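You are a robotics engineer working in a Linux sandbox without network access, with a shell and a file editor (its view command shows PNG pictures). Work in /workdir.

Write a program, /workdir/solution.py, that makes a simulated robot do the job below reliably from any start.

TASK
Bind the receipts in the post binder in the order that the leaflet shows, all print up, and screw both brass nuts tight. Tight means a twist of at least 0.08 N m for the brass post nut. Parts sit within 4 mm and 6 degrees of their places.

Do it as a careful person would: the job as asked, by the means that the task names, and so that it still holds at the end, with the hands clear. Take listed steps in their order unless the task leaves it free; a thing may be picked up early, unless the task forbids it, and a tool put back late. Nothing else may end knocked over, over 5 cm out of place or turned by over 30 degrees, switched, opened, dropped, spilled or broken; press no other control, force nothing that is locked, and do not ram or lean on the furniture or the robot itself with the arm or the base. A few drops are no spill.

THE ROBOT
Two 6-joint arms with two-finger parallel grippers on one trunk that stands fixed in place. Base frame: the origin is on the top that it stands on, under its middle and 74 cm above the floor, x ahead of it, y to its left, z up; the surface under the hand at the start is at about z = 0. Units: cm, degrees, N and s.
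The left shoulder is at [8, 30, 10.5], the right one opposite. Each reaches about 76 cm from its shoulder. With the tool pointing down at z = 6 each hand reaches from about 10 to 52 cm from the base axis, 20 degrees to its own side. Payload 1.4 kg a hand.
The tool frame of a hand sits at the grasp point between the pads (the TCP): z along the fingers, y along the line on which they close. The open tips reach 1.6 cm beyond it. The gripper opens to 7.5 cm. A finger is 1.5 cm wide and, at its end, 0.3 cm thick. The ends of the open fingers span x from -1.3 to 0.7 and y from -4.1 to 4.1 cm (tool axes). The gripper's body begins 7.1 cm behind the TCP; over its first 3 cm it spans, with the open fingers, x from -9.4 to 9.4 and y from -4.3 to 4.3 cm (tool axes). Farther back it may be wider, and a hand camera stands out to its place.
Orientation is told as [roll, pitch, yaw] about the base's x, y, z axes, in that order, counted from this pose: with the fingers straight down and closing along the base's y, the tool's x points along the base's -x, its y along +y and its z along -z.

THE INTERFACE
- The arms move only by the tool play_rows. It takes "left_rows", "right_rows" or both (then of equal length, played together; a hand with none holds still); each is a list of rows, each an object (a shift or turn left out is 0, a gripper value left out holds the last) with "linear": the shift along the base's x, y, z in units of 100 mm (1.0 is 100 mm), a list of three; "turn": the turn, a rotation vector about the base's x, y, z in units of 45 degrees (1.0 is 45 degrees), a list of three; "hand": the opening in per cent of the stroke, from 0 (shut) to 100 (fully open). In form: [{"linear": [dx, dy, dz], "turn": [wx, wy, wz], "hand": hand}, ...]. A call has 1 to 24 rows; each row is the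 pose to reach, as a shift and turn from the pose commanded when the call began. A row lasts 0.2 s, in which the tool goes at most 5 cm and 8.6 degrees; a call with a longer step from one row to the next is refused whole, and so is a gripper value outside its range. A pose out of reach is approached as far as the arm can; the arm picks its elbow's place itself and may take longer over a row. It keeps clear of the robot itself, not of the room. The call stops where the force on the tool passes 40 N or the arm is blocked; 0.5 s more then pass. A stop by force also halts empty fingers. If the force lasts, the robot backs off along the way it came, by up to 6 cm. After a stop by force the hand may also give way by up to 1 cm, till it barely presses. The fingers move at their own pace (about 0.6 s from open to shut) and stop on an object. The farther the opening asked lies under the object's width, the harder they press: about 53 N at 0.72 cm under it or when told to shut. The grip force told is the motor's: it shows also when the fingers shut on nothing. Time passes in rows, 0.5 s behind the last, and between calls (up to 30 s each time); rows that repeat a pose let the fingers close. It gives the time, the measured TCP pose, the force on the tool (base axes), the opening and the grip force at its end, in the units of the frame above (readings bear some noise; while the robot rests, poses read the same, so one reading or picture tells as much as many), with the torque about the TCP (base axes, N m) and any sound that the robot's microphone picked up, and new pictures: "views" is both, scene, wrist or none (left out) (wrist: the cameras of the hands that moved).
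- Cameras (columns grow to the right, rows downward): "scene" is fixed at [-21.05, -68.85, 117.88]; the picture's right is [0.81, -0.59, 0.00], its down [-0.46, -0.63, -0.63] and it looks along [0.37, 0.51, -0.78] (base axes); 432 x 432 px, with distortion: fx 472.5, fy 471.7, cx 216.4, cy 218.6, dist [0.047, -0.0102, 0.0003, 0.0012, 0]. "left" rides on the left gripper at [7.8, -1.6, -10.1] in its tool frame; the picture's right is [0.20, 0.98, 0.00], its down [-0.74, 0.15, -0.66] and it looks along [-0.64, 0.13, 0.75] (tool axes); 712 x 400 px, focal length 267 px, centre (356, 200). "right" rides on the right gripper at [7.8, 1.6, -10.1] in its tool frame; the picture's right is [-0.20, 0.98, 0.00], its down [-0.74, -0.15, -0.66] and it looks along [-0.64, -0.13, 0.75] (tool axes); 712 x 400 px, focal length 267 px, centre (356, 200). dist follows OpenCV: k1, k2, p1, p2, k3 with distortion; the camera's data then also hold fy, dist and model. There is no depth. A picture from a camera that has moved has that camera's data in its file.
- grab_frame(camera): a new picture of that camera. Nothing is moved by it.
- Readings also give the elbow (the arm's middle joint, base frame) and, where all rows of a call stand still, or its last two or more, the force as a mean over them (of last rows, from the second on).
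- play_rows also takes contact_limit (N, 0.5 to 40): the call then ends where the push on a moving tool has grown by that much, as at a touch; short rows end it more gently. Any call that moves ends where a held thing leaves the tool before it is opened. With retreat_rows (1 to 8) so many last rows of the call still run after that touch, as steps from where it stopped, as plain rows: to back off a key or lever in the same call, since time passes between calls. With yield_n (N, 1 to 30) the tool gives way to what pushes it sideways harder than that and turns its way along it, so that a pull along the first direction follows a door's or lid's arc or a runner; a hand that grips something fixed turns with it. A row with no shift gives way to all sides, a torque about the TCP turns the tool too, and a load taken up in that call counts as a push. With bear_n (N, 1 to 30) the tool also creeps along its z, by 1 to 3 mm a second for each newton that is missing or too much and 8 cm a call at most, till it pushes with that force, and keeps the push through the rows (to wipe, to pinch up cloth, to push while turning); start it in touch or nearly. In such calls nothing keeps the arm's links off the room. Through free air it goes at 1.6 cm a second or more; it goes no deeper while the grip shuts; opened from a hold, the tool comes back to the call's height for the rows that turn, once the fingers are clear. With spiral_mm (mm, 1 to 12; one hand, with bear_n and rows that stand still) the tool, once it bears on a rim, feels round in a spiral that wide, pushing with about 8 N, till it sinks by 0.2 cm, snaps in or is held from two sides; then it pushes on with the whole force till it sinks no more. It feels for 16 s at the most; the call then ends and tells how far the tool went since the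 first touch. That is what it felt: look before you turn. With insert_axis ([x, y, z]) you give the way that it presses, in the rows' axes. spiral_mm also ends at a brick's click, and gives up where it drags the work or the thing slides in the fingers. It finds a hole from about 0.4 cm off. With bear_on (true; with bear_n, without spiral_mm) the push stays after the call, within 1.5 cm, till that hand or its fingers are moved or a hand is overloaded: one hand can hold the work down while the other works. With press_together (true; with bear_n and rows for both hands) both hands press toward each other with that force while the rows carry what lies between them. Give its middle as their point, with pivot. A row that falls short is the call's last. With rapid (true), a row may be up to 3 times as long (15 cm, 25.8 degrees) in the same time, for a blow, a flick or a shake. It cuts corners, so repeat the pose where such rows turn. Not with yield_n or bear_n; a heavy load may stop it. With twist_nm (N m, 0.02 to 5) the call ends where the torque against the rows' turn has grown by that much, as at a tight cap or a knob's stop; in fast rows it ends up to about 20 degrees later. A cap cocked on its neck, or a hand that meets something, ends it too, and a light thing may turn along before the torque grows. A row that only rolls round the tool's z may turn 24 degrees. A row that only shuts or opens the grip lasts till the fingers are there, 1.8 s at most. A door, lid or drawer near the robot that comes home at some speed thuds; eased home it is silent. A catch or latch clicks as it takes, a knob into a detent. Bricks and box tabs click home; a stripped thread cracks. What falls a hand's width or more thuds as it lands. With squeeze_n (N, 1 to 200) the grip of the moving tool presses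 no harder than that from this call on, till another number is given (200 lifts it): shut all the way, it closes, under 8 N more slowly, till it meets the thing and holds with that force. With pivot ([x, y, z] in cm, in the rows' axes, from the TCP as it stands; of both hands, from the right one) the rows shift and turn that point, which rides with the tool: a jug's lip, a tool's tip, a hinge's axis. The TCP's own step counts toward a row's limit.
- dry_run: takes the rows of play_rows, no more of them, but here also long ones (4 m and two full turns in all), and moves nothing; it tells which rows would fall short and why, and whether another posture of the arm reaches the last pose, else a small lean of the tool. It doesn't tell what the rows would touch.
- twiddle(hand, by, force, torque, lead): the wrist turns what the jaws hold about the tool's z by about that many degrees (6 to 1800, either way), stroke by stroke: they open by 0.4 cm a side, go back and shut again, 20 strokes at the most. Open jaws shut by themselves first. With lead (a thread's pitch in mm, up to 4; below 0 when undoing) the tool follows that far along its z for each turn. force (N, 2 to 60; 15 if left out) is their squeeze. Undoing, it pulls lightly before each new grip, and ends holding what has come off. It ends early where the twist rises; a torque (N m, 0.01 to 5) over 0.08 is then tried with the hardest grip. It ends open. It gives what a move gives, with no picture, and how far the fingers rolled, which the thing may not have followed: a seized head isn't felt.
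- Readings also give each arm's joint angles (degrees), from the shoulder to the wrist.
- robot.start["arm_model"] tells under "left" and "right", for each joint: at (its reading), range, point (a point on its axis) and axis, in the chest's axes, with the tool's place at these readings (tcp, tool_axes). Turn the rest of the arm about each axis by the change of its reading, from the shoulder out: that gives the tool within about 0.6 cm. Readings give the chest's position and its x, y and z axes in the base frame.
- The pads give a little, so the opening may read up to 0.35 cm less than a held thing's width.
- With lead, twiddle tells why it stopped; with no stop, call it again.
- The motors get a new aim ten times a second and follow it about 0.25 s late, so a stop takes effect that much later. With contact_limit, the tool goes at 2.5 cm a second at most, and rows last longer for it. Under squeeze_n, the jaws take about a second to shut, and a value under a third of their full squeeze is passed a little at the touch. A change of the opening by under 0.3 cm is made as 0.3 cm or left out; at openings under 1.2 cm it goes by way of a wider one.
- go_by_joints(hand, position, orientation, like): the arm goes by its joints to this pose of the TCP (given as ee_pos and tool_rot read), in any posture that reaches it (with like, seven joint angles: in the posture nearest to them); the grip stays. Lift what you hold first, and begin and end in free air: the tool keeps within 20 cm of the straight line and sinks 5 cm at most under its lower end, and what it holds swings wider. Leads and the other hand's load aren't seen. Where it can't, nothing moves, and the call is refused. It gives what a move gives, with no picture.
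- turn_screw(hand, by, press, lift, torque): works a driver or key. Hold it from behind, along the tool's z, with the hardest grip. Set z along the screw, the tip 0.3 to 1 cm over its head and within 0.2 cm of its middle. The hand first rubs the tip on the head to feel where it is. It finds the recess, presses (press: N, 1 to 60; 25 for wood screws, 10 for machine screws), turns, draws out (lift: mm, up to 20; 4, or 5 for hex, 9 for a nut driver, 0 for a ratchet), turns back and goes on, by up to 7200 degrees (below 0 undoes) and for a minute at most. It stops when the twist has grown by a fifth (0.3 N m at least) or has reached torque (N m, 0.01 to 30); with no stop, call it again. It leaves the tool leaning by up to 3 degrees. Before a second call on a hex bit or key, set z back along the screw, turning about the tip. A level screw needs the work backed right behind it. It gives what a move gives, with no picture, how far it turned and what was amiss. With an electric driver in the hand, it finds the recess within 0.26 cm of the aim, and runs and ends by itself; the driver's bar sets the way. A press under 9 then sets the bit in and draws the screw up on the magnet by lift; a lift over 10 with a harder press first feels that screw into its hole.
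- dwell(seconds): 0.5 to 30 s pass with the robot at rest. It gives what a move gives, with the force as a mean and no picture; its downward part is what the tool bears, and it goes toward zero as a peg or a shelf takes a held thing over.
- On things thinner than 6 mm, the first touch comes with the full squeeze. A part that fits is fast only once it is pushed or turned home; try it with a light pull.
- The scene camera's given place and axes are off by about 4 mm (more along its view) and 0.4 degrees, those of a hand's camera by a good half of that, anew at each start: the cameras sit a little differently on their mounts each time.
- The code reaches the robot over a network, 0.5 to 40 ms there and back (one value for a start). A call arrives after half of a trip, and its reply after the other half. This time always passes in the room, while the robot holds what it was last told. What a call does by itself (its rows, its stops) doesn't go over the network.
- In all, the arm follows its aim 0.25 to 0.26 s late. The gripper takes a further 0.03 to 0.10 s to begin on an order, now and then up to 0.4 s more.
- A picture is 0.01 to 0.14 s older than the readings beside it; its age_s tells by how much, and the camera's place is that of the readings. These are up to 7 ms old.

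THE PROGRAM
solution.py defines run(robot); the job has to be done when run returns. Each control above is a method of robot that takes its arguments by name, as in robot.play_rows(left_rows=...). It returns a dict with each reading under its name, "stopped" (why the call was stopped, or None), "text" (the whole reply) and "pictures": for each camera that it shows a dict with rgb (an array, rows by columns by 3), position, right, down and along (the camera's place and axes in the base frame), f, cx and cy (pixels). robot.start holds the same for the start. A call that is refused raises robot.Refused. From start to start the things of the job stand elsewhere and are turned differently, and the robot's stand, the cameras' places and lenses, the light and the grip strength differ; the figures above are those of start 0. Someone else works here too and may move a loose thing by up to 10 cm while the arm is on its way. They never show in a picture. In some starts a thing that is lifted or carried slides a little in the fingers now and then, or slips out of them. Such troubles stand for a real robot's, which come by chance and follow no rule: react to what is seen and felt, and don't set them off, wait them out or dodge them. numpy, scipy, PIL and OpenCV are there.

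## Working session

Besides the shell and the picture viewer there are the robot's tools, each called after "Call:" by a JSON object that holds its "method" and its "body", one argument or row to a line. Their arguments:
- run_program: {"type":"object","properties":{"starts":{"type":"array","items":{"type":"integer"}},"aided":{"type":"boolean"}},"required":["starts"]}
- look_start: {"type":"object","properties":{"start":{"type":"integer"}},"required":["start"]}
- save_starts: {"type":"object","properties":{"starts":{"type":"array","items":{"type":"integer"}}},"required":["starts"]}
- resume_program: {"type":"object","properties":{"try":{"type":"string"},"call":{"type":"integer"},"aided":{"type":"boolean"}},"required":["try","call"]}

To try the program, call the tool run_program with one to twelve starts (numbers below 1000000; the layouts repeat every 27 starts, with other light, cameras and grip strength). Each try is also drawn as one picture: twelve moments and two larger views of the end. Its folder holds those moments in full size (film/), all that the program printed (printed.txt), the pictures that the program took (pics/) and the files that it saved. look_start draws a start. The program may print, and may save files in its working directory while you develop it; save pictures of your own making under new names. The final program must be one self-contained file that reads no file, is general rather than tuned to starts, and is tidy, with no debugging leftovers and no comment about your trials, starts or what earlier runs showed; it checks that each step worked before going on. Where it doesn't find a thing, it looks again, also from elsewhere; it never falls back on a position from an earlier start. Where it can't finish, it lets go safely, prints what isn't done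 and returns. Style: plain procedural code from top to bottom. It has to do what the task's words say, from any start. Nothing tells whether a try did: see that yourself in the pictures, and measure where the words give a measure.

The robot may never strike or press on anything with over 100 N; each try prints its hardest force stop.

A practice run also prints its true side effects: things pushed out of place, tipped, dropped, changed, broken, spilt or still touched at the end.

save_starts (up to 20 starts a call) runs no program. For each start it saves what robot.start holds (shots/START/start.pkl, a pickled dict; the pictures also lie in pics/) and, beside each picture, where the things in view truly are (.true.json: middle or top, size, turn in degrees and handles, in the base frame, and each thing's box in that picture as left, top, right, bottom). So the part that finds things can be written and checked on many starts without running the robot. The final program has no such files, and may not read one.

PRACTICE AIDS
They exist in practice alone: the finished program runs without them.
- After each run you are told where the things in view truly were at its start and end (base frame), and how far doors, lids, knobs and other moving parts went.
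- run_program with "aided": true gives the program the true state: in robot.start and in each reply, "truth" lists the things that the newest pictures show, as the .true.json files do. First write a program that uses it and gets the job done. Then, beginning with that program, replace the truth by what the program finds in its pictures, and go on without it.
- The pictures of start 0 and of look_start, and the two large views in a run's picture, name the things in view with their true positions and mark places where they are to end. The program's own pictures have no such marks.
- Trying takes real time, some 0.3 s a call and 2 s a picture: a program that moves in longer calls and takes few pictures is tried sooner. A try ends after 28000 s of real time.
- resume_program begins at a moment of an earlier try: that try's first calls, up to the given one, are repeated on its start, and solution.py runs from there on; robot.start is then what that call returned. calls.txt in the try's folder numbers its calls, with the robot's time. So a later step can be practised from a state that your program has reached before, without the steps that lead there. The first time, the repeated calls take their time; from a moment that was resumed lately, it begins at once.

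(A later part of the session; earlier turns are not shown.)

```bash
cd /workdir; cat src/b_vision.py
```

```text
# ---------------------------------------------------------------- the things

ORDER = ["green", "orange", "blue", "red", "yellow"]  # from the bottom up, each card under its bundle
REST_TOP = 1.3
POST_TOP = 8.3
LEAFLET_FOOT, LEAFLET_HALF = 54.0, 21.0  # the leaflet stands behind the binder and leans away from it
RIGHT_END, LEFT_END = -54.0, 50.0  # this job's part of the table, counted from the binder
POSTS = np.array([[-4.0, 1.7, 0.0], [4.0, 1.7, 0.0]])

# A thing's frame lies on its top face, midway between its holes, with x along it.
# Depth is how far the fingertips reach below that face; spins are the turns that leave the thing alike.
SHAPES = {
    "board": dict(size=(15.6, 6.8, 0.7), colour="maroon", holes=[], middle=0.7),
    "bundle": dict(size=(13.0, 5.6, 0.9), colour="paper", holes=POSTS, depth=0.7),
    "cover": dict(size=(13.6, 5.6, 0.5), colour="maroon", holes=POSTS, depth=0.55, label=(8.0, 2.2, -1.0)),
    "strip": dict(size=(11.0, 1.6, 0.5), colour="steel", holes=POSTS * [1, 0, 0], depth=0.65, spins=(0, 180)),
    "nut": dict(size=(2.2, 2.2, 1.3), colour="brass", holes=[], depth=0.75, side=0.8, spins=range(0, 360, 20)),
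}
for number, colour in enumerate(ORDER):
    SHAPES[colour + " card"] = dict(size=(13.0, 5.6, 0.2), colour=colour, holes=POSTS, depth=0.55, tab=2.2 - 1.1 * number)
for shape in SHAPES.values():
    shape.setdefault("middle", 0.0)
    shape.setdefault("spins", (0,))

# Colours as log(red / green), log(blue / green): the full shade first, then those that it takes on in glare.
WOOD = np.array([0.23, -0.24])
HUES = dict(paper=[(0.02, -0.03)], red=[(0.92, -0.05), (0.7, -0.03)], orange=[(0.56, -0.66), (0.34, -0.48)],
            yellow=[(0.15, -0.92), (0.04, -0.52), (0.02, -0.3)], green=[(-0.6, -0.58)], blue=[(-0.3, 0.6), (-0.18, 0.38)],
            maroon=[(0.4, 0.04)])
METALS = dict(steel=[(0.01, -0.02)], brass=[(0.25, -0.85)])
# Which edges to seek, at first and at last, on things whose sides may or may not look like their faces.
EDGE_STYLES = dict(maroon=[("body", "body"), ("face", "both")], steel=[("body", "body"), ("face", "body")],
                   paper=[("face", "both"), ("body", "both")], brass=[("face", "both"), ("body", "both")])

# The outlines of the two fingers in the right hand's picture, shut and open.
FINGER_OUTLINES = np.array([
    [[(349, 163), (355, 180), (366, 317), (486, 313), (503, 350), (503, 400), (263, 400), (263, 354), (284, 283)],
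     [(277, 175), (288, 193), (298, 327), (342, 327), (355, 360), (355, 400), (139, 400), (139, 364), (178, 293)]],
    [[(356, 163), (369, 200), (432, 282), (438, 312), (440, 366), (440, 400), (380, 400), (379, 340), (356, 175)],
     [(431, 148), (463, 182), (577, 265), (598, 293), (548, 366), (555, 400), (466, 400), (464, 340), (428, 160)]]])
# The ends of straight stretches of the open fingers' edges, in the frame of the right hand's camera.
FINGER_EDGES = np.array([
    [(-3.58, -0.63, 14.85), (-2.94, 4.45, 13.83)], [(-3.99, 0.45, 10.57), (-3.9, -1.12, 13.16)], [(-4.76, 2.33, 7.78), (-4.09, 0.67, 10.22)],
    [(4.28, 3.69, 11.65), (3.77, -1.9, 13.81)], [(3.67, -2.42, 12.32), (3.78, -0.82, 9.61)], [(3.9, -0.5, 8.98), (4.64, 1.01, 6.34)]])


# ---------------------------------------------------------------- seeing

def clear_of_fingers(hand, width):
    covered = np.zeros((400, 712), np.uint8)
    for shut, wide in FINGER_OUTLINES:
        cv2.fillPoly(covered, [np.int32(shut + (wide - shut) * width / 7.5)], 1)
    cv2.fillPoly(covered, [np.int32([(195, 374), (500, 349), (520, 400), (195, 400)])], 1)
    covered = cv2.dilate(covered, cv2.getStructuringElement(cv2.MORPH_ELLIPSE, (15, 15)))
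    covered[:3] = covered[-3:] = covered[:, :3] = covered[:, -3:] = 1
    return np.float32(1 - (covered if hand == "right" else covered[:, ::-1]))


def make_view(hand, picture):
    """A picture with its camera's pose, its colours freed of the cast that the table shows, and its light set against the table's."""
    arm = arms[hand]
    pose, centre = tool_pose(hand) @ arm["mount"], np.array([picture["cx"], picture["cy"]])
    smooth = cv2.GaussianBlur(np.float32(picture["rgb"]), (0, 0), 0.6)
    logs = np.log(smooth + 10)
    hue = logs[..., [0, 2]] - logs[..., [1]]
    overexposed = np.clip((smooth[..., 0] - 243) / 8, 0, 1) * np.clip((0.8 - smooth[..., 2] / smooth[..., 0]) / 0.1, 0, 1)
    hue[..., 0] += overexposed * np.clip((245 - smooth[..., 1]) / 150, 0, 0.25)
    wooden = np.linalg.norm(hue - WOOD, axis=2)[::8, ::8] < 0.15
    rays = np.dstack([*np.meshgrid(np.arange(0, 712, 8) - centre[0], np.arange(0, 400, 8) - centre[1]), np.full(wooden.shape, picture["f"])])
    ahead, _, up = np.moveaxis(rays @ pose[:3, :3].T, -1, 0)
    table = wooden & (np.abs(pose[0, 3] - pose[2, 3] * ahead / np.minimum(up, -1) - LEAFLET_FOOT / 2) < LEAFLET_FOOT / 2)
    if table.mean() > 0.1:
        arm["cast"] = np.median(hue[::8, ::8][table], axis=0) - WOOD
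    wooden = np.float32(wooden) + 1e-3
    wood_light = cv2.GaussianBlur(logs[::8, ::8, 2] * wooden, (0, 0), 7) / cv2.GaussianBlur(wooden, (0, 0), 7)
    return dict(hand=hand, rgb=smooth, hue=hue - np.float32(arm["cast"]), light=logs[..., 2] - cv2.resize(wood_light, (712, 400)),
                clear=clear_of_fingers(hand, arm["width"]), q=arm["q"], pose=pose, focal=picture["f"], centre=centre)


def look(hand):
    arm = arms[hand]
    travel = np.abs(arm["q"] - arm["seen_at"]).max()
    arm["doubt"] = arm["doubt"] + np.eye(6) * (0.007 * travel) ** 2
    arm["seen_at"] = arm["q"]
    return make_view(hand, room["robot"].grab_frame(camera=hand)["pictures"][hand])


def pixels(view, points):
    local = carry(inverse(view["pose"]), points)
    return local[..., :2] / np.maximum(local[..., 2:], 1e-3) * view["focal"] + view["centre"]


def sample(image, at):
    grid = np.float32(np.clip(at, -9, 999)).reshape(-1, at.shape[-2], 2)
    values = cv2.remap(image, grid, None, cv2.INTER_LINEAR)
    return values.reshape(at.shape[:-1] + image.shape[2:])


def likeness(view, colour):
    """For each pixel, from 0 to 1, how much more it looks like this colour than like the table."""
    if colour not in view:
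        tint, likes = view["hue"] - WOOD, []
        for axis in {**HUES, **METALS}[colour] - WOOD:
            along, across = tint @ axis / (axis @ axis), np.abs(tint @ [axis[1], -axis[0]]) / (axis @ axis)
            likes.append(np.clip(1.3 * along, 0, 1) * np.clip(2 - 2.5 * across / np.maximum(along, 0.6), 0, 1))
        if colour == "paper":
            likes[0] *= np.clip(view["light"] / 0.4 + 0.2, 0, 1)
        glare = np.clip((view["light"] + tint @ [1, -1]) / 0.2 - 0.5, 0, 1)
        view[colour] = np.float32(np.maximum(likes[0], glare * np.max(likes, axis=0)))
    return view[colour]


def masks_of(shape, yaw, cell):
    """Templates of a thing's face and of the margin round it, seen from above."""
    length, width, _ = shape["size"]
    count = int(np.hypot(length + 2, width + 2) / 2 / cell)
    steps = np.arange(-count, count + 1) * cell
    x, y = carry(turn(z=-yaw), np.dstack([*np.meshgrid(steps, steps), np.zeros((len(steps),) * 2)])).T[:2]
    x, y = x.T, y.T
    outside = np.maximum(np.abs(x) - length / 2, np.abs(y) - width / 2)
    if shape["colour"] == "brass":
        outside = np.hypot(x, y) - length / 2
    face, margin = outside < -0.1, (outside > 0.2) & (outside < 1.1)
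    if shape["colour"] == "paper":
        face &= np.abs(x) > 1.8
    return np.float32(face / face.sum()), np.float32(margin / margin.sum())


def candidates(view, shape, top, middle, reach, most=4, cell=0.45):
    """Rough poses at which a thing of this shape may lie with its top at this height, the best first."""
    steps = np.arange(-reach - 8, reach + 8, cell)
    grid = np.dstack([*np.meshgrid(middle[0] + steps, middle[1] + steps), np.full((len(steps),) * 2, top)])
    at = pixels(view, grid)
    rays = grid - view["pose"][:3, 3]
    seen = sample(view["clear"], at) * (np.linalg.norm(rays[..., :2], axis=2) < -2.3 * rays[..., 2])
    seen = np.float32(seen)
    like = sample(likeness(view, shape["colour"]), at) * seen
    if shape["colour"] == "brass":
        like = np.maximum(like, sample(np.float32(np.clip(view["light"] / 0.3 - 0.7, 0, 1)), at) * seen)
    best, best_yaw = np.zeros_like(like), np.zeros_like(like)
    for yaw in [0] if shape["colour"] == "brass" else range(0, 180, 10):
        face, margin = masks_of(shape, yaw, cell)
        face_seen, margin_seen, on_face, on_margin = (cv2.filter2D(image, -1, mask, borderType=cv2.BORDER_CONSTANT)
                                                      for image in (seen, like) for mask in (face, margin))
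        contrast = on_face / (face_seen + 0.01) - 1.3 * on_margin / (margin_seen + 0.01)
        score = contrast * np.clip(face_seen / 0.7, 0, 1)
        best_yaw[score > best] = yaw
        best = np.maximum(best, score)
    best[np.abs(grid[..., :2] - middle[:2]).max(axis=2) > reach] = 0
    found = []
    while len(found) < most and best.max() > 0.25:
        peak = np.unravel_index(best.argmax(), best.shape)
        found.append(lying(*grid[peak], best_yaw[peak]) @ shift(x=-shape["middle"]))
        best[np.linalg.norm(grid - grid[peak], axis=2) < shape["size"][1] * 0.9] = 0
    return found


def circle(middle, radius, count):
    angles = np.linspace(0, 2 * np.pi, count, endpoint=False)
    outward = np.c_[np.cos(angles), np.sin(angles), np.zeros(count)]
    return middle + radius * outward, outward


def rectangle(length, width):
    """Points along a rectangle's sides, with their outward directions."""
    xs, ys = np.arange(0.4 - length / 2, length / 2 - 0.3, 0.3), np.linspace(0.3 - width / 2, width / 2 - 0.3, int(width / 0.25))
    sides = [(x, sign * width / 2, 0, 0, sign, 0) for sign in (-1, 1) for x in xs]
    ends = [(sign * length / 2, y, 0, sign, 0, 0) for sign in (-1, 1) for y in ys]
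    return np.hsplit(np.array(sides + ends), 2)


def outline(shape, eye, edges):
    """Points on a thing's edges, with their outward directions: of its "face", of its whole "body" as seen from eye, or "both"."""
    length, width, height = shape["size"]
    points, outward = circle(np.zeros(3), length / 2, 32) if shape["colour"] == "brass" else rectangle(length, width)
    under_band = (shape["colour"] == "paper") & (np.abs(points[:, 0]) < 1.9)
    at_tab = (outward[:, 0] > 0) & (np.abs(points[:, 1] - shape.get("tab", 99)) < 0.8)
    points, outward = points[~under_band & ~at_tab] + [shape["middle"], 0, 0], outward[~under_band & ~at_tab]
    faces_eye = ((eye - points) * outward).sum(axis=1) > 0
    lower = points - [0, 0, shape.get("side", height)] * faces_eye[:, None]
    parts = [(lower if edges == "body" else points, outward)]
    if edges == "both":
        distinct = np.linalg.norm(np.cross(points - eye, lower - eye), axis=1) > 0.011 * ((points - eye) ** 2).sum(axis=1)
        parts.append((lower[distinct], outward[distinct]))
    if "label" in shape:
        border, inward = rectangle(*shape["label"][:2])
        parts.append((border + [0, shape["label"][2], 0], -inward))
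    return [np.vstack(column) for column in zip(*parts)]


def hole_rims(shape):
    rims = [circle(hole, 0.33, 18) for hole in shape["holes"]]
    return np.vstack([rim[0] for rim in rims]), -np.vstack([rim[1] for rim in rims])


def find_edges(view, pose, points, outward, reach, image, signed):
    """Searches across each edge point for the step in the image: where it is, which way is across, and how strong."""
    at = pixels(view, carry(pose, points))
    sideways = np.cross(outward, np.where(np.abs(outward[:, 2:]) < 0.5, [0, 0, 1], [1, 0, 0]))
    tangent = pixels(view, carry(pose, points + 0.02 * sideways)) - at
    across = tangent[:, ::-1] * [1, -1] / (np.linalg.norm(tangent, axis=1, keepdims=True) + 1e-9)
    across *= np.sign(((pixels(view, carry(pose, points + 0.02 * outward)) - at) * across).sum(axis=1, keepdims=True))
    window = 5 if signed else 3
    steps = np.arange(-2 * reach - window, 2 * reach + window + 1) / 2
    lines = at[:, None] + steps[None, :, None] * across[:, None]
    along = across[:, None, ::-1] * [1, -1]
    profile = np.atleast_3d(sum(sample(image, lines + k * along) for k in (-1, 0, 1)) / 3)
    sums = np.cumsum(np.pad(profile, ((0, 0), (1, 0), (0, 0))), axis=1)
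    k = np.arange(window, len(steps) - window)
    fall = (sums[:, k] - sums[:, k - window] - sums[:, k + window + 1] + sums[:, k + 1]) / window
    response = fall[..., 0] if signed else np.linalg.norm(fall, axis=2)
    peak = (response * (1 - 0.4 * (steps[k] / reach) ** 2)).argmax(axis=1)
    rows, inner = np.arange(len(at)), np.clip(peak, 1, len(k) - 2)
    before, strength, after = response[rows, inner - 1], response[rows, inner], response[rows, inner + 1]
    offset = steps[k][inner] + 0.25 * np.clip((before - after) / np.minimum(before - 2 * strength + after, -1e-6), -2, 2)
    seen = sample(view["clear"], at[None])[0] > 0.99
    return at + offset[:, None] * across, across, strength * (peak == inner) * seen, seen


def solve(residuals, step, spread, rounds=3, scale=0.5):
    """Robust least squares in pixels, with a prior of this spread on the unknowns.  Gives them and their covariance."""
    prior = np.diag(1 / np.square(spread))
    for _ in range(rounds):
        value, jacobian = slopes(residuals, step)
        weighted = jacobian.T / (1 + (value / scale) ** 2)
        covariance = np.linalg.inv(weighted @ jacobian + prior)
        step = step - covariance @ (weighted @ value + prior @ step)
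    return step, covariance


def fit_edges(view, shape, guess, spread, reaches, anchors, rough_edges, fine_edges):
    def misses(trial):
        return np.ravel([pixels(view, carry(guess @ nudge(trial), point)) - at for point, at in anchors])

    step = solve(misses, np.zeros(6), spread, scale=20)[0]
    for number, reach in enumerate([*reaches, 3, 2, 2]):
        rough = number < len(reaches)
        pose = guess @ nudge(step)
        points, outward = outline(shape, carry(inverse(pose), view["pose"][:3, 3]), rough_edges if rough else fine_edges)
        if rough:
            image, least = view["light"] if shape["colour"] == "paper" else likeness(view, shape["colour"]), 0.25
        else:
            image, least = view["rgb"], 7
            if len(shape["holes"]):
                points, outward = (np.vstack(pair) for pair in zip((points, outward), hole_rims(shape)))
        edges, across, strength, seen = find_edges(view, pose, points, outward, reach, image, rough)
        good = strength > least

        def residuals(trial):
            gaps = ((pixels(view, carry(guess @ nudge(trial), points[good])) - edges[good]) * across[good]).sum(axis=1)
            return np.r_[gaps, np.tile(misses(trial), 6)]

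        step, covariance = solve(residuals, step, spread, scale=reach / 4)
    agreeing = (np.abs(residuals(step)[:good.sum()]) < 0.9).sum()
    return dict(pose=guess @ nudge(step), covariance=covariance, agree=agreeing / max(seen.sum(), 1), seen=seen.mean())


def fit(view, shape, guess, spread, reaches=(12, 8, 5), anchors=()):
    """Fits a thing's outline, and any points whose pixels are known.  Gives its pose, how much of it agrees, and how much is in view."""
    styles = EDGE_STYLES.get(shape["colour"], [("body", "body")])
    return max((fit_edges(view, shape, guess, spread, reaches, anchors, *style) for style in styles), key=lambda found: found["agree"])


def fit_closely(view, shape, guess, spread, slides):
    """A fit that is begun anew at several places along the thing's length, since other edges may lie close to its ends."""
    first = fit(view, shape, guess, spread)
    middle = guess @ levelled(inverse(guess) @ first["pose"], 0)
    fits = [fit(view, shape, start, spread, (4,)) for start in [guess] + [middle @ shift(x=slid) for slid in slides]]
    return max(fits + [first], key=lambda found: found["agree"])


def find_rounds(view, pose, middles, rings, slack, least=0.3):
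    """Seeks a round feature, made of rings at given heights, near each of these points.  Gives those found with their pixels."""
    steps = np.arange(-12, 12.1, 0.25)
    shifts, anchors, scores = np.array([(u, v) for u in steps for v in steps]), [], []
    for middle in middles:
        at = pixels(view, carry(pose, np.vstack([circle(middle + [0, 0, z], radius, 48)[0] for z, radius in rings])))
        across = circle(np.zeros(3), 1, 360)[1][:, :2]
        border = at[(across @ at.T).argmax(axis=1)]
        lengths = np.cumsum(np.linalg.norm(border - np.roll(border, 1, axis=0), axis=1))
        even = np.linspace(lengths[0], lengths[-1], 36, endpoint=False)
        border, across = (np.stack([np.interp(even, lengths, column) for column in values.T], axis=1) for values in (border, across))
        inside, outside, beyond = (sample(view["rgb"], shifts[:, None] + border + k * across) for k in (-1.0, 1.0, 2.4))
        contrast = np.tanh(np.linalg.norm(inside - outside, axis=2) / 70) - 0.6 * np.tanh(np.linalg.norm(outside - beyond, axis=2) / 70)
        seen = sample(view["clear"], shifts[:, None] + border)
        score = (contrast * seen).mean(axis=1) / np.maximum(seen.mean(axis=1), 0.6)
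        score -= (np.linalg.norm(shifts, axis=1) * np.linalg.norm(carry(pose, middle) - view["pose"][:3, 3]) / view["focal"] / slack) ** 2
        note("stud", "", shifts[score.argmax()], score.max())
        if seen[score.argmax()].mean() > 0.6:
            scores.append(score.max())
        if score.max() > 0.28:
            anchors.append((middle, pixels(view, carry(pose, middle)) + shifts[score.argmax()]))
    return anchors if scores and np.mean(scores) > least else []


def spot(view, image, pose, middle, radius):
    """The mean of an image over a disc on a thing's face, or None if that is hidden."""
    points = np.vstack([circle(np.array(middle), radius * part, 8)[0] for part in (0.5, 1)])
    at = pixels(view, carry(pose, points))[None]
    return sample(image, at)[0].mean(axis=0) if sample(view["clear"], at).min() > 0.99 else None


def hole_contrast(view, pose, holes):
    """How plainly holes show at those of these places that are in view."""
    contrasts = []
    for hole in holes:
        inside = spot(view, view["rgb"], pose, hole, 0.16)
        rim = sample(view["rgb"], pixels(view, carry(pose, circle(hole, 0.62, 12)[0]))[None])[0]
        if inside is not None:
            contrasts.append(np.percentile(np.linalg.norm(np.log((rim + 10) / (inside + 10)), axis=1), 25))
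    return np.mean(contrasts) if contrasts else 0.0


def post_contrast(view, binder):
    """How plainly thin lines show where the posts of a board at this pose would be."""
    if "lines" not in view:
        green = np.log(view["rgb"][..., 1] + 10)
        lines = np.maximum(*(cv2.morphologyEx(green, kind, np.ones((19, 19))) for kind in (cv2.MORPH_TOPHAT, cv2.MORPH_BLACKHAT)))
        view["lines"] = cv2.dilate(lines, np.ones((11, 11)))
    at = pixels(view, carry(binder, [post + [0, 0, z] for post in POSTS for z in (4, 5, 6, 7)]))[None]
    contrasts = sample(view["lines"], at)[sample(view["clear"], at) > 0.99]
    return np.percentile(contrasts, 30) if len(contrasts) > 3 else 0.0


def shows_colour(view, shape, pose):
    """Whether a half of a thing's face is in view, and neither half has a wrong colour."""
    length, width, _ = shape["size"]
    choices, colours = {**HUES, None: [WOOD, 0.65 * WOOD]}, []
    for sign in (-1, 1):
        points = [[sign * x * length + shape["middle"], y * width, 0] for x in (0.2, 0.33, 0.39, 0.45) for y in (-0.4, -0.15, 0.1, 0.4)]
        at = pixels(view, carry(pose, points))[None]
        hues = sample(view["hue"], at)[0][sample(view["clear"], at)[0] > 0.99]
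        if len(hues) >= 3:
            colours.append(min(choices, key=lambda name: np.linalg.norm(np.median(hues, axis=0) - choices[name], axis=1).min()))
    return set(colours) == {shape["colour"]}


def band_colour(view, pose):
    """The colour of a bundle's band, or None if it is hidden.  The yellow band may look as pale as the paper."""
    hues = [spot(view, view["hue"], pose, (0, y, 0), 0.6) for y in (-2, -1, 0, 1, 2)]
    hues = [hue for hue in hues if hue is not None]
    if not hues:
        return None
    hue = np.median(hues, axis=0) - HUES["paper"][0]
    if np.linalg.norm(hue) < 0.15:
        return "yellow"
    return max(ORDER, key=lambda colour: max(hue @ shade / np.linalg.norm(shade) for shade in HUES[colour]))


def learn_mount(hand, picture):
    """Corrects the camera's place on the hand by where the open fingers show in its picture."""
    view = dict(make_view(hand, picture), pose=np.eye(4), clear=np.ones((400, 712), np.float32))
    darkness, mirror, step = -np.log(view["rgb"].max(axis=2) + 10), [-SIDE[hand], 1, 1], np.zeros(6)
    points = np.vstack([np.linspace(first, last, 12) for first, last in FINGER_EDGES]) * mirror
    outward = np.repeat([np.cross(last / last[2] - first / first[2], [0, 0, 1]) for first, last in FINGER_EDGES], 12, axis=0) * mirror
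    for reach in (10, 6, 3, 2):
        edges, across, strength, _ = find_edges(view, nudge(step), points, outward, reach, darkness, True)

        def residuals(trial):
            return ((pixels(view, carry(nudge(trial), points)) - edges) * across).sum(axis=1)[strength > 0.15]

        step = solve(residuals, step, [0.15, 0.15, 0.3, 0.2, 0.2, 0.2], scale=reach / 4)[0]
    note("mount", hand, step, (np.abs(residuals(step)) < 0.9).mean())
    arms[hand]["mount"] = arms[hand]["mount"] @ inverse(nudge(step))


def learn_offsets(view, found, top):
    """Corrects the arm's joint offsets by a thing that is known to lie level with its top at this height."""
    hand = view["hand"]
    arm = arms[hand]
    in_camera = inverse(view["pose"]) @ found["pose"]

    def unevenness(change):
        pose = forward(hand, view["q"] + change[:6]) @ arm["mount"] @ in_camera @ nudge(change[6:])
        return np.array([pose[2, 3] - top, np.degrees(pose[2, 0]), np.degrees(pose[2, 1])])

    error, jacobian = slopes(unevenness, np.r_[arm["offset"], np.zeros(6)])
    by_joint, by_fit = jacobian[:, :6], jacobian[:, 6:]
    noise = by_fit @ found["covariance"] @ by_fit.T + by_joint * SLACK ** 2 @ by_joint.T + np.diag([0.1, 0.3, 0.3]) ** 2
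    weight = np.linalg.inv(by_joint @ arm["doubt"] @ by_joint.T + noise)
    if error @ weight @ error > 20:
        return False
    gain = arm["doubt"] @ by_joint.T @ weight
    arm["offset"] = arm["offset"] - gain @ error
    arm["doubt"] = arm["doubt"] - gain @ by_joint @ arm["doubt"]
    view["pose"] = forward(hand, view["q"] + arm["offset"]) @ arm["mount"]
    found["pose"] = view["pose"] @ in_camera
    return True
```

```bash
cd /workdir; cat src/c_find.py src/d_plan.py
```

```text
# ---------------------------------------------------------------- finding things

STACK = [colour + kind for colour in ORDER for kind in (" card", " bundle")] + ["cover", "strip"]
NUTS = ["first nut", "second nut"]
METAL_KINDS = ("nut", "strip")

things = {}  # the poses of the loose things whose places are known, and of the board
bound = []  # the things that are on the posts, from the bottom up
tight = []  # the nuts that are screwed tight


def kind_of(name):
    return name if name in SHAPES else name.split()[-1]


def shape_of(name):
    return SHAPES[kind_of(name)]


def lying_heights(kind):
    """The heights at which a thing's top may be, the likelier first."""
    height = SHAPES[kind]["size"][2]
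    return [height] if kind in ("board", "bundle", "nut") else [height + REST_TOP, height]


def turned_round(shape, pose):
    return pose @ shift(x=shape["middle"]) @ turn(z=180) @ shift(x=-shape["middle"])


def marks(view, kind, pose):
    """How plainly the holes or posts that tell a thing's way round show at this pose."""
    if kind == "board":
        return post_contrast(view, pose)
    return hole_contrast(view, pose, [np.zeros(3)] if kind == "nut" else SHAPES[kind]["holes"])


def recognise(view, kind, guess, expected=False):
    """Fits a thing of this kind near a rough pose, or gives None.  Of a thing that is expected there, less need be in view."""
    shape = SHAPES[kind]
    painted = shape["colour"] in HUES
    if painted and not shows_colour(view, shape, guess):
        return None
    spread = {"nut": [1, 1, 0.2, 1, 1, 0.1], "strip": [1, 1, 0.7, 1, 3, 5]}.get(kind, [1, 1, 1, 4, 4, 5])
    found = fit(view, shape, guess, spread)
    other = turned_round(shape, found["pose"])
    if painted and marks(view, kind, other) > max(marks(view, kind, found["pose"]), 0.4):
        found = fit(view, shape, other, spread, (4,))
    if found["agree"] < 0.78 or found["seen"] < (0.45 if expected else 0.6) or marks(view, kind, found["pose"]) < (0.25 if expected else 0.4):
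        return None
    return found if not painted or shows_colour(view, shape, found["pose"]) else None


def in_work_area(point):
    """Whether a point lies on the part of the table that belongs to this job, in front of the leaflet."""
    if "middle" not in room:
        return point[0] > 0
    aside = point[1] - room["middle"]
    return 0 < point[0] < (LEAFLET_FOOT if abs(aside) < LEAFLET_HALF - 2 else 72) and RIGHT_END < aside < LEFT_END


def is_taken(pose, name=None):
    """Whether another thing is known to lie at this pose."""
    return any(apart(pose, place) < (2.0 if other in NUTS else 3.0) for other, place in things.items() if other != name)


def name_for(view, kind, found):
    """Which of the job's things a sighting is, or None."""
    if kind == "bundle":
        colour = band_colour(view, found["pose"])
        return colour and colour + " bundle"
    if kind == "nut":
        return None if is_taken(found["pose"]) else next((name for name in NUTS if name in missing()), None)
    return kind


def lose(name, place):
    things.pop(name, None)
    room["lost at"][name] = place[:2, 3]


def missing():
    return [name for name in ["board"] + STACK + NUTS if name not in things and name not in bound]


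def take_stock(view):
    """Notes where those things lie that the picture shows and whose places are not known, and where one seems to lie."""
    middle = view["pose"][:3, 3] + 22 * view["pose"][:3, 2]
    for kind in dict.fromkeys(kind_of(name) for name in missing()):
        top = lying_heights(kind)[0]
        for guess in candidates(view, SHAPES[kind], top, middle, 26, 2 if "card" in kind else 5):
            if not in_work_area(guess[:3, 3]) or "board" in things and apart(guess, things["board"]) < 4:
                continue
            found = recognise(view, kind, guess)
            if found is None:
                if kind not in METAL_KINDS and shows_colour(view, SHAPES[kind], guess):
                    room["hints"].append((kind, guess))
                continue
            name = name_for(view, kind, found)
            if name not in missing():
                continue
            if kind not in METAL_KINDS and name not in room["moved"]:
                learn_offsets(view, found, top)
            things[name] = levelled(found["pose"], top)
            if name == "board":
                room.setdefault("middle", things[name][1, 3])
                if "cover" in things and apart(things["cover"], things[name]) < 4:
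                    del things["cover"]
            elif top > REST_TOP and name not in room["moved"]:
                room["rests"].setdefault(name, things[name])


def find_again(view, name, radius):
    """The pose of a thing that the picture shows near where it was last seen, or None."""
    kind, last = kind_of(name), things[name]
    top = last[2, 3]
    for guess in [last] + sorted(candidates(view, SHAPES[kind], top, last[:3, 3], radius), key=lambda pose: apart(pose, last)):
        if kind != "nut" and abs(wrap(yaw_of(guess) - yaw_of(last))) > 90:
            guess = turned_round(SHAPES[kind], guess)
        found = recognise(view, kind, guess, expected=apart(guess, last) < 3.5)
        if found is None or is_taken(found["pose"], name) or kind == "bundle" and name_for(view, kind, found) != name:
            continue
        if kind == "nut":
            return levelled(found["pose"], top)
        top = min(lying_heights(kind), key=lambda height: abs(height - found["pose"][2, 3]) - 0.5 * (abs(height - top) < 0.5))
        learn_offsets(view, found, top)
        return levelled(found["pose"], found["pose"][2, 3])
    return None


# ---------------------------------------------------------------- ways through the room

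BOARD_TOP = SHAPES["board"]["size"][2]
CRUISE = 13.5
FINGERS = np.array([(x, y, z) for x in (-1, 0.6) for y in (-3.9, -2, 0, 2, 3.9) for z in (FINGER_END, -2.5)])
PALM = np.array([(x, y, -7.1) for x in (-9.4, -6, -3, 0, 3) for y in (-4.3, 0, 4.3)]
                + [(x, y, z) for x, z in ((9.4, -8.7), (10.8, -10.4), (6.2, -11.5)) for y in (-3.8, 0, 3.8)])
BODY = np.vstack([FINGERS, PALM])
PILLARS = [(6, 30, 7.4, 17), (6, -30, 7.4, 17), (0, 0, 6.0, 200)]  # the robot's own shoulders and trunk: x, y, radius, height


def shoulder_of(hand):
    return np.array([6.0, 30 * SIDE[hand]])


def other_than(hand):
    return "left" if hand == "right" else "right"


def bearing_of(hand, point):
    """The direction of a point from a shoulder, and its distance."""
    x, y = point[:2] - shoulder_of(hand)
    return np.degrees(np.arctan2(y, x)), np.hypot(x, y)


def nearest_hand(point):
    return min(SIDE, key=lambda hand: abs(bearing_of(hand, point)[1] - 24))


def stack_height():
    """The height of what is on the posts, above the board."""
    return sum(shape_of(name)["size"][2] for name in bound if name not in NUTS)


def footprint(name):
    length, width, height = shape_of(name)["size"]
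    ends = (-length / 2, length / 2 + 1.4 * ("card" in name))
    return np.array([(x, y, -height) for x in np.linspace(*ends, 7) for y in (-width / 2, 0, width / 2)])


def gap_to(points, pose, name):
    """How far, seen from above, a set of points, or each of many, is from a thing."""
    shape = shape_of(name)
    local = carry(inverse(pose), points)[..., :2] - [shape["middle"], 0]
    return (np.abs(local) - np.array(shape["size"][:2]) / 2).max(axis=-1).min(axis=-1)


def leaflet_gap(points):
    """How far to the side of the leaflets those of a set of points are that reach behind their faces."""
    x, y, z = np.moveaxis(points, -1, 0)
    aside = y - room["middle"] if "middle" in room else 0 * y
    gaps = np.min([np.abs(aside) - LEAFLET_HALF, aside - RIGHT_END + 6, LEFT_END + 8 - aside], axis=0)
    return np.where(x > LEAFLET_FOOT - 0.5 + z / 2, gaps, np.inf).min(axis=-1)


def is_clear(points, floor=-1.0, margin=0.3, at_binder=False):
    """Whether a set of points, or each of many, keeps off the table, the robot's trunk, the leaflets and the binder."""
    x, y, z = np.moveaxis(points, -1, 0)
    hit = z < floor
    for middle_x, middle_y, radius, height in PILLARS:
        hit |= (np.hypot(x - middle_x, y - middle_y) < radius) & (z < height)
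    if "board" in things and not at_binder:
        along, across, up = np.moveaxis(carry(inverse(things["board"]), points), -1, 0)
        hit |= (np.abs(along - 0.7) < 7.3 + margin) & (np.abs(across) < 2.8 + margin) & (up < stack_height() + 1)
        hit |= (np.hypot(np.abs(along) - 4, across - 1.7) < 1.7 + margin) & (up < POST_TOP + 0.3)
    return ~hit.any(axis=-1) & (leaflet_gap(points) > margin - 1)


def shoulder_gap(hand, tools):
    """For a tool pose, or for each of many, how much room the gripper's body and its camera have beside the arm's own foot."""
    way = carry_each(tools, [(-4.4, 0, -5.2), (10.2, 0, -9.1)]) - [5.8, 30 * SIDE[hand], 0]
    return (np.linalg.norm(np.maximum(np.abs(way) - [0, 2.1, 8.6], 0), axis=-1) - [13.9, 6.9]).min(axis=-1)


def leaned(hand, pose):
    """The pose, with the fingers tilted away from the shoulder as far as it takes to reach it; or None."""
    outward = bearing_of(hand, pose[:3, 3])[0]
    for lean in range(0, 42, 2):
        tilted = turn(z=outward) @ turn(y=-lean) @ turn(z=-outward) @ pose
        tilted[:3, 3] = pose[:3, 3]
        if leeway(joints_for(hand, tilted)) > 1.5:
            return tilted
    return None


def raised(hand, q, height, furthest):
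    """Joint readings for the tool at this height above where it is at q, drawn in as far as need be."""
    pose = forward(hand, q + arms[hand]["offset"])
    outward = pose[:2, 3] - shoulder_of(hand)
    radius = np.linalg.norm(outward)
    for inward in np.arange(max(radius - furthest, 0), 45, 2.0):
        higher = leaned(hand, shift(*-outward / radius * inward, max(height - pose[2, 3], 0)) @ pose)
        if higher is not None and np.linalg.norm(turn_of(higher @ inverse(pose))) < 5 + inward:
            return joints_for(hand, higher)
    return q


def travel(hand, pose, opening=None):
    """Takes the tool to a pose in free air, by the lowest way that keeps it and what it holds clear of things."""
    arm = arms[hand]
    first, last = arm["q"], reach(hand, pose)
    points = BODY if arm["holds"] is None else np.vstack([BODY, carry(arm["grasped"], footprint(arm["holds"]))])
    up, down = (raised(hand, q, CRUISE, 99) for q in (first, last))
    out, back = (raised(hand, q, CRUISE + 1, 30) for q in (first, last))
    ways = []
    for stops in ([], [down], [up], [up, down], [up, out, back, down]):
        corners = [first, *stops, last]
        path = [q for a, b in zip(corners, corners[1:]) if np.abs(a - b).max() > 0.01 for q in joint_line(hand, a, b)]
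        ways.append((sum(not is_clear(carry(forward(hand, q + arm["offset"]), points), floor=2.8, margin=2.5) for q in path[1:-2]), path))
    if not follow(hand, min(ways, key=lambda way: way[0])[1], opening):
        raise Trouble("a move was stopped")


def facing(hand, bearing, radius, height, lean=0):
    """The pose with the tool at this bearing and distance from the shoulder."""
    return shift(*shoulder_of(hand), height) @ turn(z=bearing) @ shift(x=radius) @ turn(y=-lean) @ DOWN


def make_way_for(hand):
    """Moves the other arm aside."""
    other = other_than(hand)
    beside = SIDE[other] * room.get("middle", 0) + 25
    aside = leaned(other, facing(other, SIDE[other] * np.clip(np.degrees(np.arctan2(beside, 19)), 0, 70), 19, 13))
    if np.linalg.norm((tool_pose(other) - aside)[:3, 3]) > 5:
        travel(other, aside)


def look_at(hand, point, height=1.0):
    """Takes a picture from where a point at this height shows best: just short of the shut fingers, or else beside them."""
    bearing, choices = bearing_of(hand, point)[0], []
    for swing, radius in [(0, radius) for radius in range(16, 56, 2)] + [(-30, 16), (30, 16)]:
        pose = leaned(hand, facing(hand, bearing + swing, radius, 12.5 + height / 5, -10 * (radius < 18)))
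        if pose is not None and ((swing, radius) == (0, 16) or is_clear(carry(shift(x=2) @ pose, BODY), margin=2.5)):
            _, down, along = carry(inverse(pose @ arms[hand]["mount"]), [*point[:2], height])
            miss = abs(np.degrees(np.arctan2(down, along)) + 19)
            choices.append((9 + miss / 5 if swing else miss, pose))
    make_way_for(hand)
    travel(hand, min(choices, key=lambda choice: choice[0])[1], opening=0)
    return look(hand)


def likely_place(name):
    """Where to look first: where a thing was lost, else on its side of the binder."""
    aside = 0 if name in ("board", "strip") else -24 if kind_of(name) in ("bundle", "nut") else 28
    return room["lost at"].get(name, np.array([36, room.get("middle", 0) + aside]))


def survey(wanted, most=30):
    """Looks over the table, at the most promising places first, until it is known where these things are."""
    visited = []
    for _ in range(most):
        sought = [name for name in missing() if name in wanted]
        if not sought:
            return
        kinds = [kind_of(name) for name in sought]
        hints = [pose[:2, 3] for kind, pose in room["hints"] if kind in kinds
                 and all(gap_to(pose[None, :3, 3], place, name) > 0.5 for name, place in things.items())]
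        grid = [np.array([x, room.get("middle", 0) + y]) for x in (15, 30, 45, 58) for y in range(-45, 46, 15)]
        places = [(place, 0) for place in grid] + [(place, 25) for place in hints]
        places += [(room["lost at"][name], 40) for name in sought if name in room["lost at"]]
        choices = []
        for place, promise in places:
            gaps = np.linalg.norm(np.reshape(visited, (-1, 2)) - place, axis=1)
            if in_work_area(place) and not (gaps < 5).any():
                far = min(np.linalg.norm(place - likely_place(name)) for name in sought)
                choices.append((0.7 * far + np.maximum(24 - gaps, 0).sum() - promise, place))
        if not choices:
            return
        visited.append(min(choices, key=lambda choice: choice[0])[1])
        room["hints"] = [hint for hint in room["hints"] if np.linalg.norm(hint[1][:2, 3] - visited[-1]) > 5]
        take_stock(look_at(nearest_hand(visited[-1]), visited[-1]))


# ---------------------------------------------------------------- choosing a grip

LEANS = (0, 8, 16, 24, 32, 38, 42, -10, -20)
RELAY = 16  # what laying a thing down on its way costs, in the units of strain


def opening_for(name):
    return min(shape_of(name)["size"][1] + 2.4, 7.5)


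def grip_on(name, spin, lean, along=0.0):
    """The tool's pose in a thing's frame.  It leans about the line on which the fingers close."""
    depth = shape_of(name)["depth"] - (0 if name in NUTS else 0.75 * abs(np.sin(np.radians(lean))))
    return shift(along, 0, -depth) @ turn(z=spin) @ turn(y=-lean) @ DOWN @ shift(-FINGER_MIDDLE, 0, -FINGER_END)


def spins_for(name):
    """The ways round in which the hand can take a thing, as far as they differ."""
    return (0, 180) if len(shape_of(name)["spins"]) == 1 else (0,)


def alike(name, poses):
    """For a pose, or for each of many, the poses in which a thing looks the same."""
    return poses[..., None, :, :] @ np.array([turn(z=spin) for spin in shape_of(name)["spins"]])


def strain(hand, name, poses, grip, lifts=(0, 3), at_binder=False, least=3.0):
    """How awkward a thing is to hold with this grip at each of these poses and so far above them; infinite if it can't be."""
    tools = poses @ grip
    room_left = np.min([leeway(joints_for(hand, shift(z=lift) @ tools)) for lift in lifts], axis=0)
    beside = shoulder_gap(hand, tools)
    cost = 60 / np.clip(room_left, 1, 20) + np.abs(joints_for(hand, tools)[..., 5]) / 50 + 12 * np.maximum(3.5 - beside, 0)
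    reach_out = opening_for(name) / 2 + 0.3
    body = carry_each(tools, np.vstack([PALM, FINGERS * [1, reach_out / 3.9, 1]]))
    possible = (room_left > least) & (beside > 0) & is_clear(body, at_binder=at_binder)
    cost += 6 * np.maximum(3.5 - leaflet_gap(body), 0)
    if not at_binder:
        tips = carry_each(tools, [(x, y, FINGER_END) for x in (-1, 0.6) for y in (-reach_out, reach_out)])
        gap = np.min([gap_to(tips, things[other], other) for other in things if other != name], axis=0)
        cost += 60 * np.clip(0.6 - gap, 0, 1) + 8 * np.maximum(3.5 - body[..., :len(PALM), 2].min(axis=-1), 0)
    return np.where(possible, cost, np.inf)


def easiest(hand, name, pose, grip, **options):
    """The least strain of a grip among the poses that are like this one, and that pose."""
    poses = alike(name, pose)
    costs = strain(hand, name, poses, grip, **options)
    return costs.min(), poses[costs.argmin()]


def setbacks(name, hand, grip):
    """What it costs that a grip has failed before."""
    return 12 * sum(failed[:2] == (name, hand) and np.allclose(failed[2], grip) for failed in room["failed"])


def seat_of(name):
    """A thing's pose in the binder's frame when it has gone down the posts; a nut's when it starts on its stud."""
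    if name in NUTS:
        return shift(*POSTS[NUTS.index(name)]) @ shift(z=POST_TOP - BOARD_TOP + 0.85)
    return shift(0, 1.7 * (name == "strip"), stack_height() + shape_of(name)["size"][2])


def rise_to_tips(name):
    """How far above its seat a thing is when it touches the tips of the studs."""
    return POST_TOP - BOARD_TOP + shape_of(name)["size"][2] - seat_of(name)[2, 3]


def grips_for_binder(name):
    """The grips with which a hand can put a thing on the posts: cost, hand, grip and the thing's pose on the binder."""
    choices = []
    for hand in SIDE:
        binder = arms[hand].get("binder", things["board"])
        for spin in spins_for(name):
            for lean in LEANS:
                grip = grip_on(name, spin, lean)
                cost, pose = easiest(hand, name, binder @ seat_of(name), grip, lifts=(0.3, rise_to_tips(name) + 1.6), at_binder=True, least=4)
                if cost < np.inf:
                    choices.append((cost + abs(lean) / 2 + lean ** 2 / 40 + setbacks(name, hand, grip), hand, grip, inverse(binder) @ pose))
    return sorted(choices, key=lambda choice: choice[0])


def grips_for_moving(name):
    """The grips with which a hand can lift a thing from where it lies: cost, hand and grip.  A far one may be taken askew."""
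    length, width, _ = shape_of(name)["size"]
    alongs = (0,) if name in NUTS else np.array([0, -0.2, 0.2, -0.37, 0.37]) * length
    for skews in (0,), (-12, 12) if width > 5 else ():
        choices = []
        for hand, spin in itertools.product(SIDE, spins_for(name)):
            grips = [(abs(lean) / 3 + 2 * abs(along) + abs(skew) / 2, grip_on(name, spin + skew, lean, along))
                     for lean, along, skew in itertools.product(LEANS, alongs, skews)]
            grips = [(cost + easiest(hand, name, things[name], grip)[0] + setbacks(name, hand, grip), hand, grip) for cost, grip in grips]
            choices += [choice for choice in sorted(grips, key=lambda choice: choice[0])[:4] if choice[0] < np.inf]
        if choices:
            break
    return choices


def free_spots(name, near):
    """Poses on the bare table where a thing could be laid down, and for each the cost of its narrowness and its distance from a point."""
    others = [(pose, other) for other, pose in things.items() if other != name] + [(pose, "cover") for pose in room["rests"].values()]
    others += [(shift(*point), NUTS[0]) for point in room["clutter"]]
    yaws = range(0, 360 // len(shape_of(name)["spins"]), 20)
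    spots = np.array([shift(x, room["middle"] + y, shape_of(name)["size"][2]) for x in range(12, 51, 2) for y in range(-48, 21, 2)])
    spots = (spots[:, None] @ np.array([turn(z=yaw) for yaw in yaws])).reshape(-1, 4, 4)
    points = carry_each(spots, footprint(name))
    gap = np.min([gap_to(points, *other) for other in others], axis=0)
    free = is_clear(points) & (gap > 1.4) & (points[..., 0].min(axis=-1) > 9) & (points[..., 0].max(axis=-1) < LEAFLET_FOOT - 2)
    return spots[free], 4 * np.maximum(4.5 - gap[free], 0) + 0.1 * np.linalg.norm(spots[free, :2, 3] - near, axis=1)


def clutter_at(view, name, spot):
    """The points on and round a spot for a thing at which the picture shows something else than the table or that thing."""
    length, width, height = shape_of(name)["size"]
    ahead = length / 2 + 1.4 * ("card" in name)
    points = carry(spot, [(x, y, 0.8 - height) for x in np.arange(-length / 2 - 0.6, ahead + 0.7, 0.4)
                          for y in np.arange(-width / 2 - 0.8, width / 2 + 0.9, 0.4)])
    at = pixels(view, points)[None]
    taken = np.max([sample(likeness(view, colour), at)[0] for colour in [*HUES, "brass"]], axis=0) > 0.75
    return points[taken & (sample(view["clear"], at)[0] > 0.99) & (gap_to(points[:, None], things[name], name) > 2.5)]


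def plan_relay(name, binder_grips):
    """The cost, hand, grip and spot with which to move a thing on its way to the binder.  The cost is infinite if there is none."""
    spots, narrowness = free_spots(name, things[name][:2, 3])

    def holding(hand, grip, least):
        return strain(hand, name, alike(name, spots), grip, least=least)

    onward = narrowness + np.min([cost + holding(hand, grip, 6).min(axis=1) for cost, hand, grip, _ in binder_grips[:5]], axis=0)
    plain = [holding(hand, grip_on(name, spin, lean), 6).min(axis=1) for hand in SIDE for spin in spins_for(name) for lean in (0, 16)]
    again = np.min([costs + (costs + onward).min(initial=np.inf) for costs in plain], axis=0)
    onward = np.minimum(onward, narrowness + again + RELAY)
    best = (np.inf, None, None, None)
    for cost, hand, grip in grips_for_moving(name) if len(spots) else []:
        costs = cost + holding(hand, grip, 4) + onward[:, None] + RELAY
        best = min(best, (costs.min(), hand, grip, alike(name, spots).reshape(-1, 4, 4)[costs.argmin()]), key=lambda plan: plan[0])
    return best


def plan_binding(name, binder_grips):
    """The cost, hand, grip and seat with which to put a thing straight on the posts."""
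    plans = [(cost + easiest(hand, name, things[name], grip)[0], hand, grip, seat) for cost, hand, grip, seat in binder_grips]
    return min(plans, key=lambda plan: plan[0])
```

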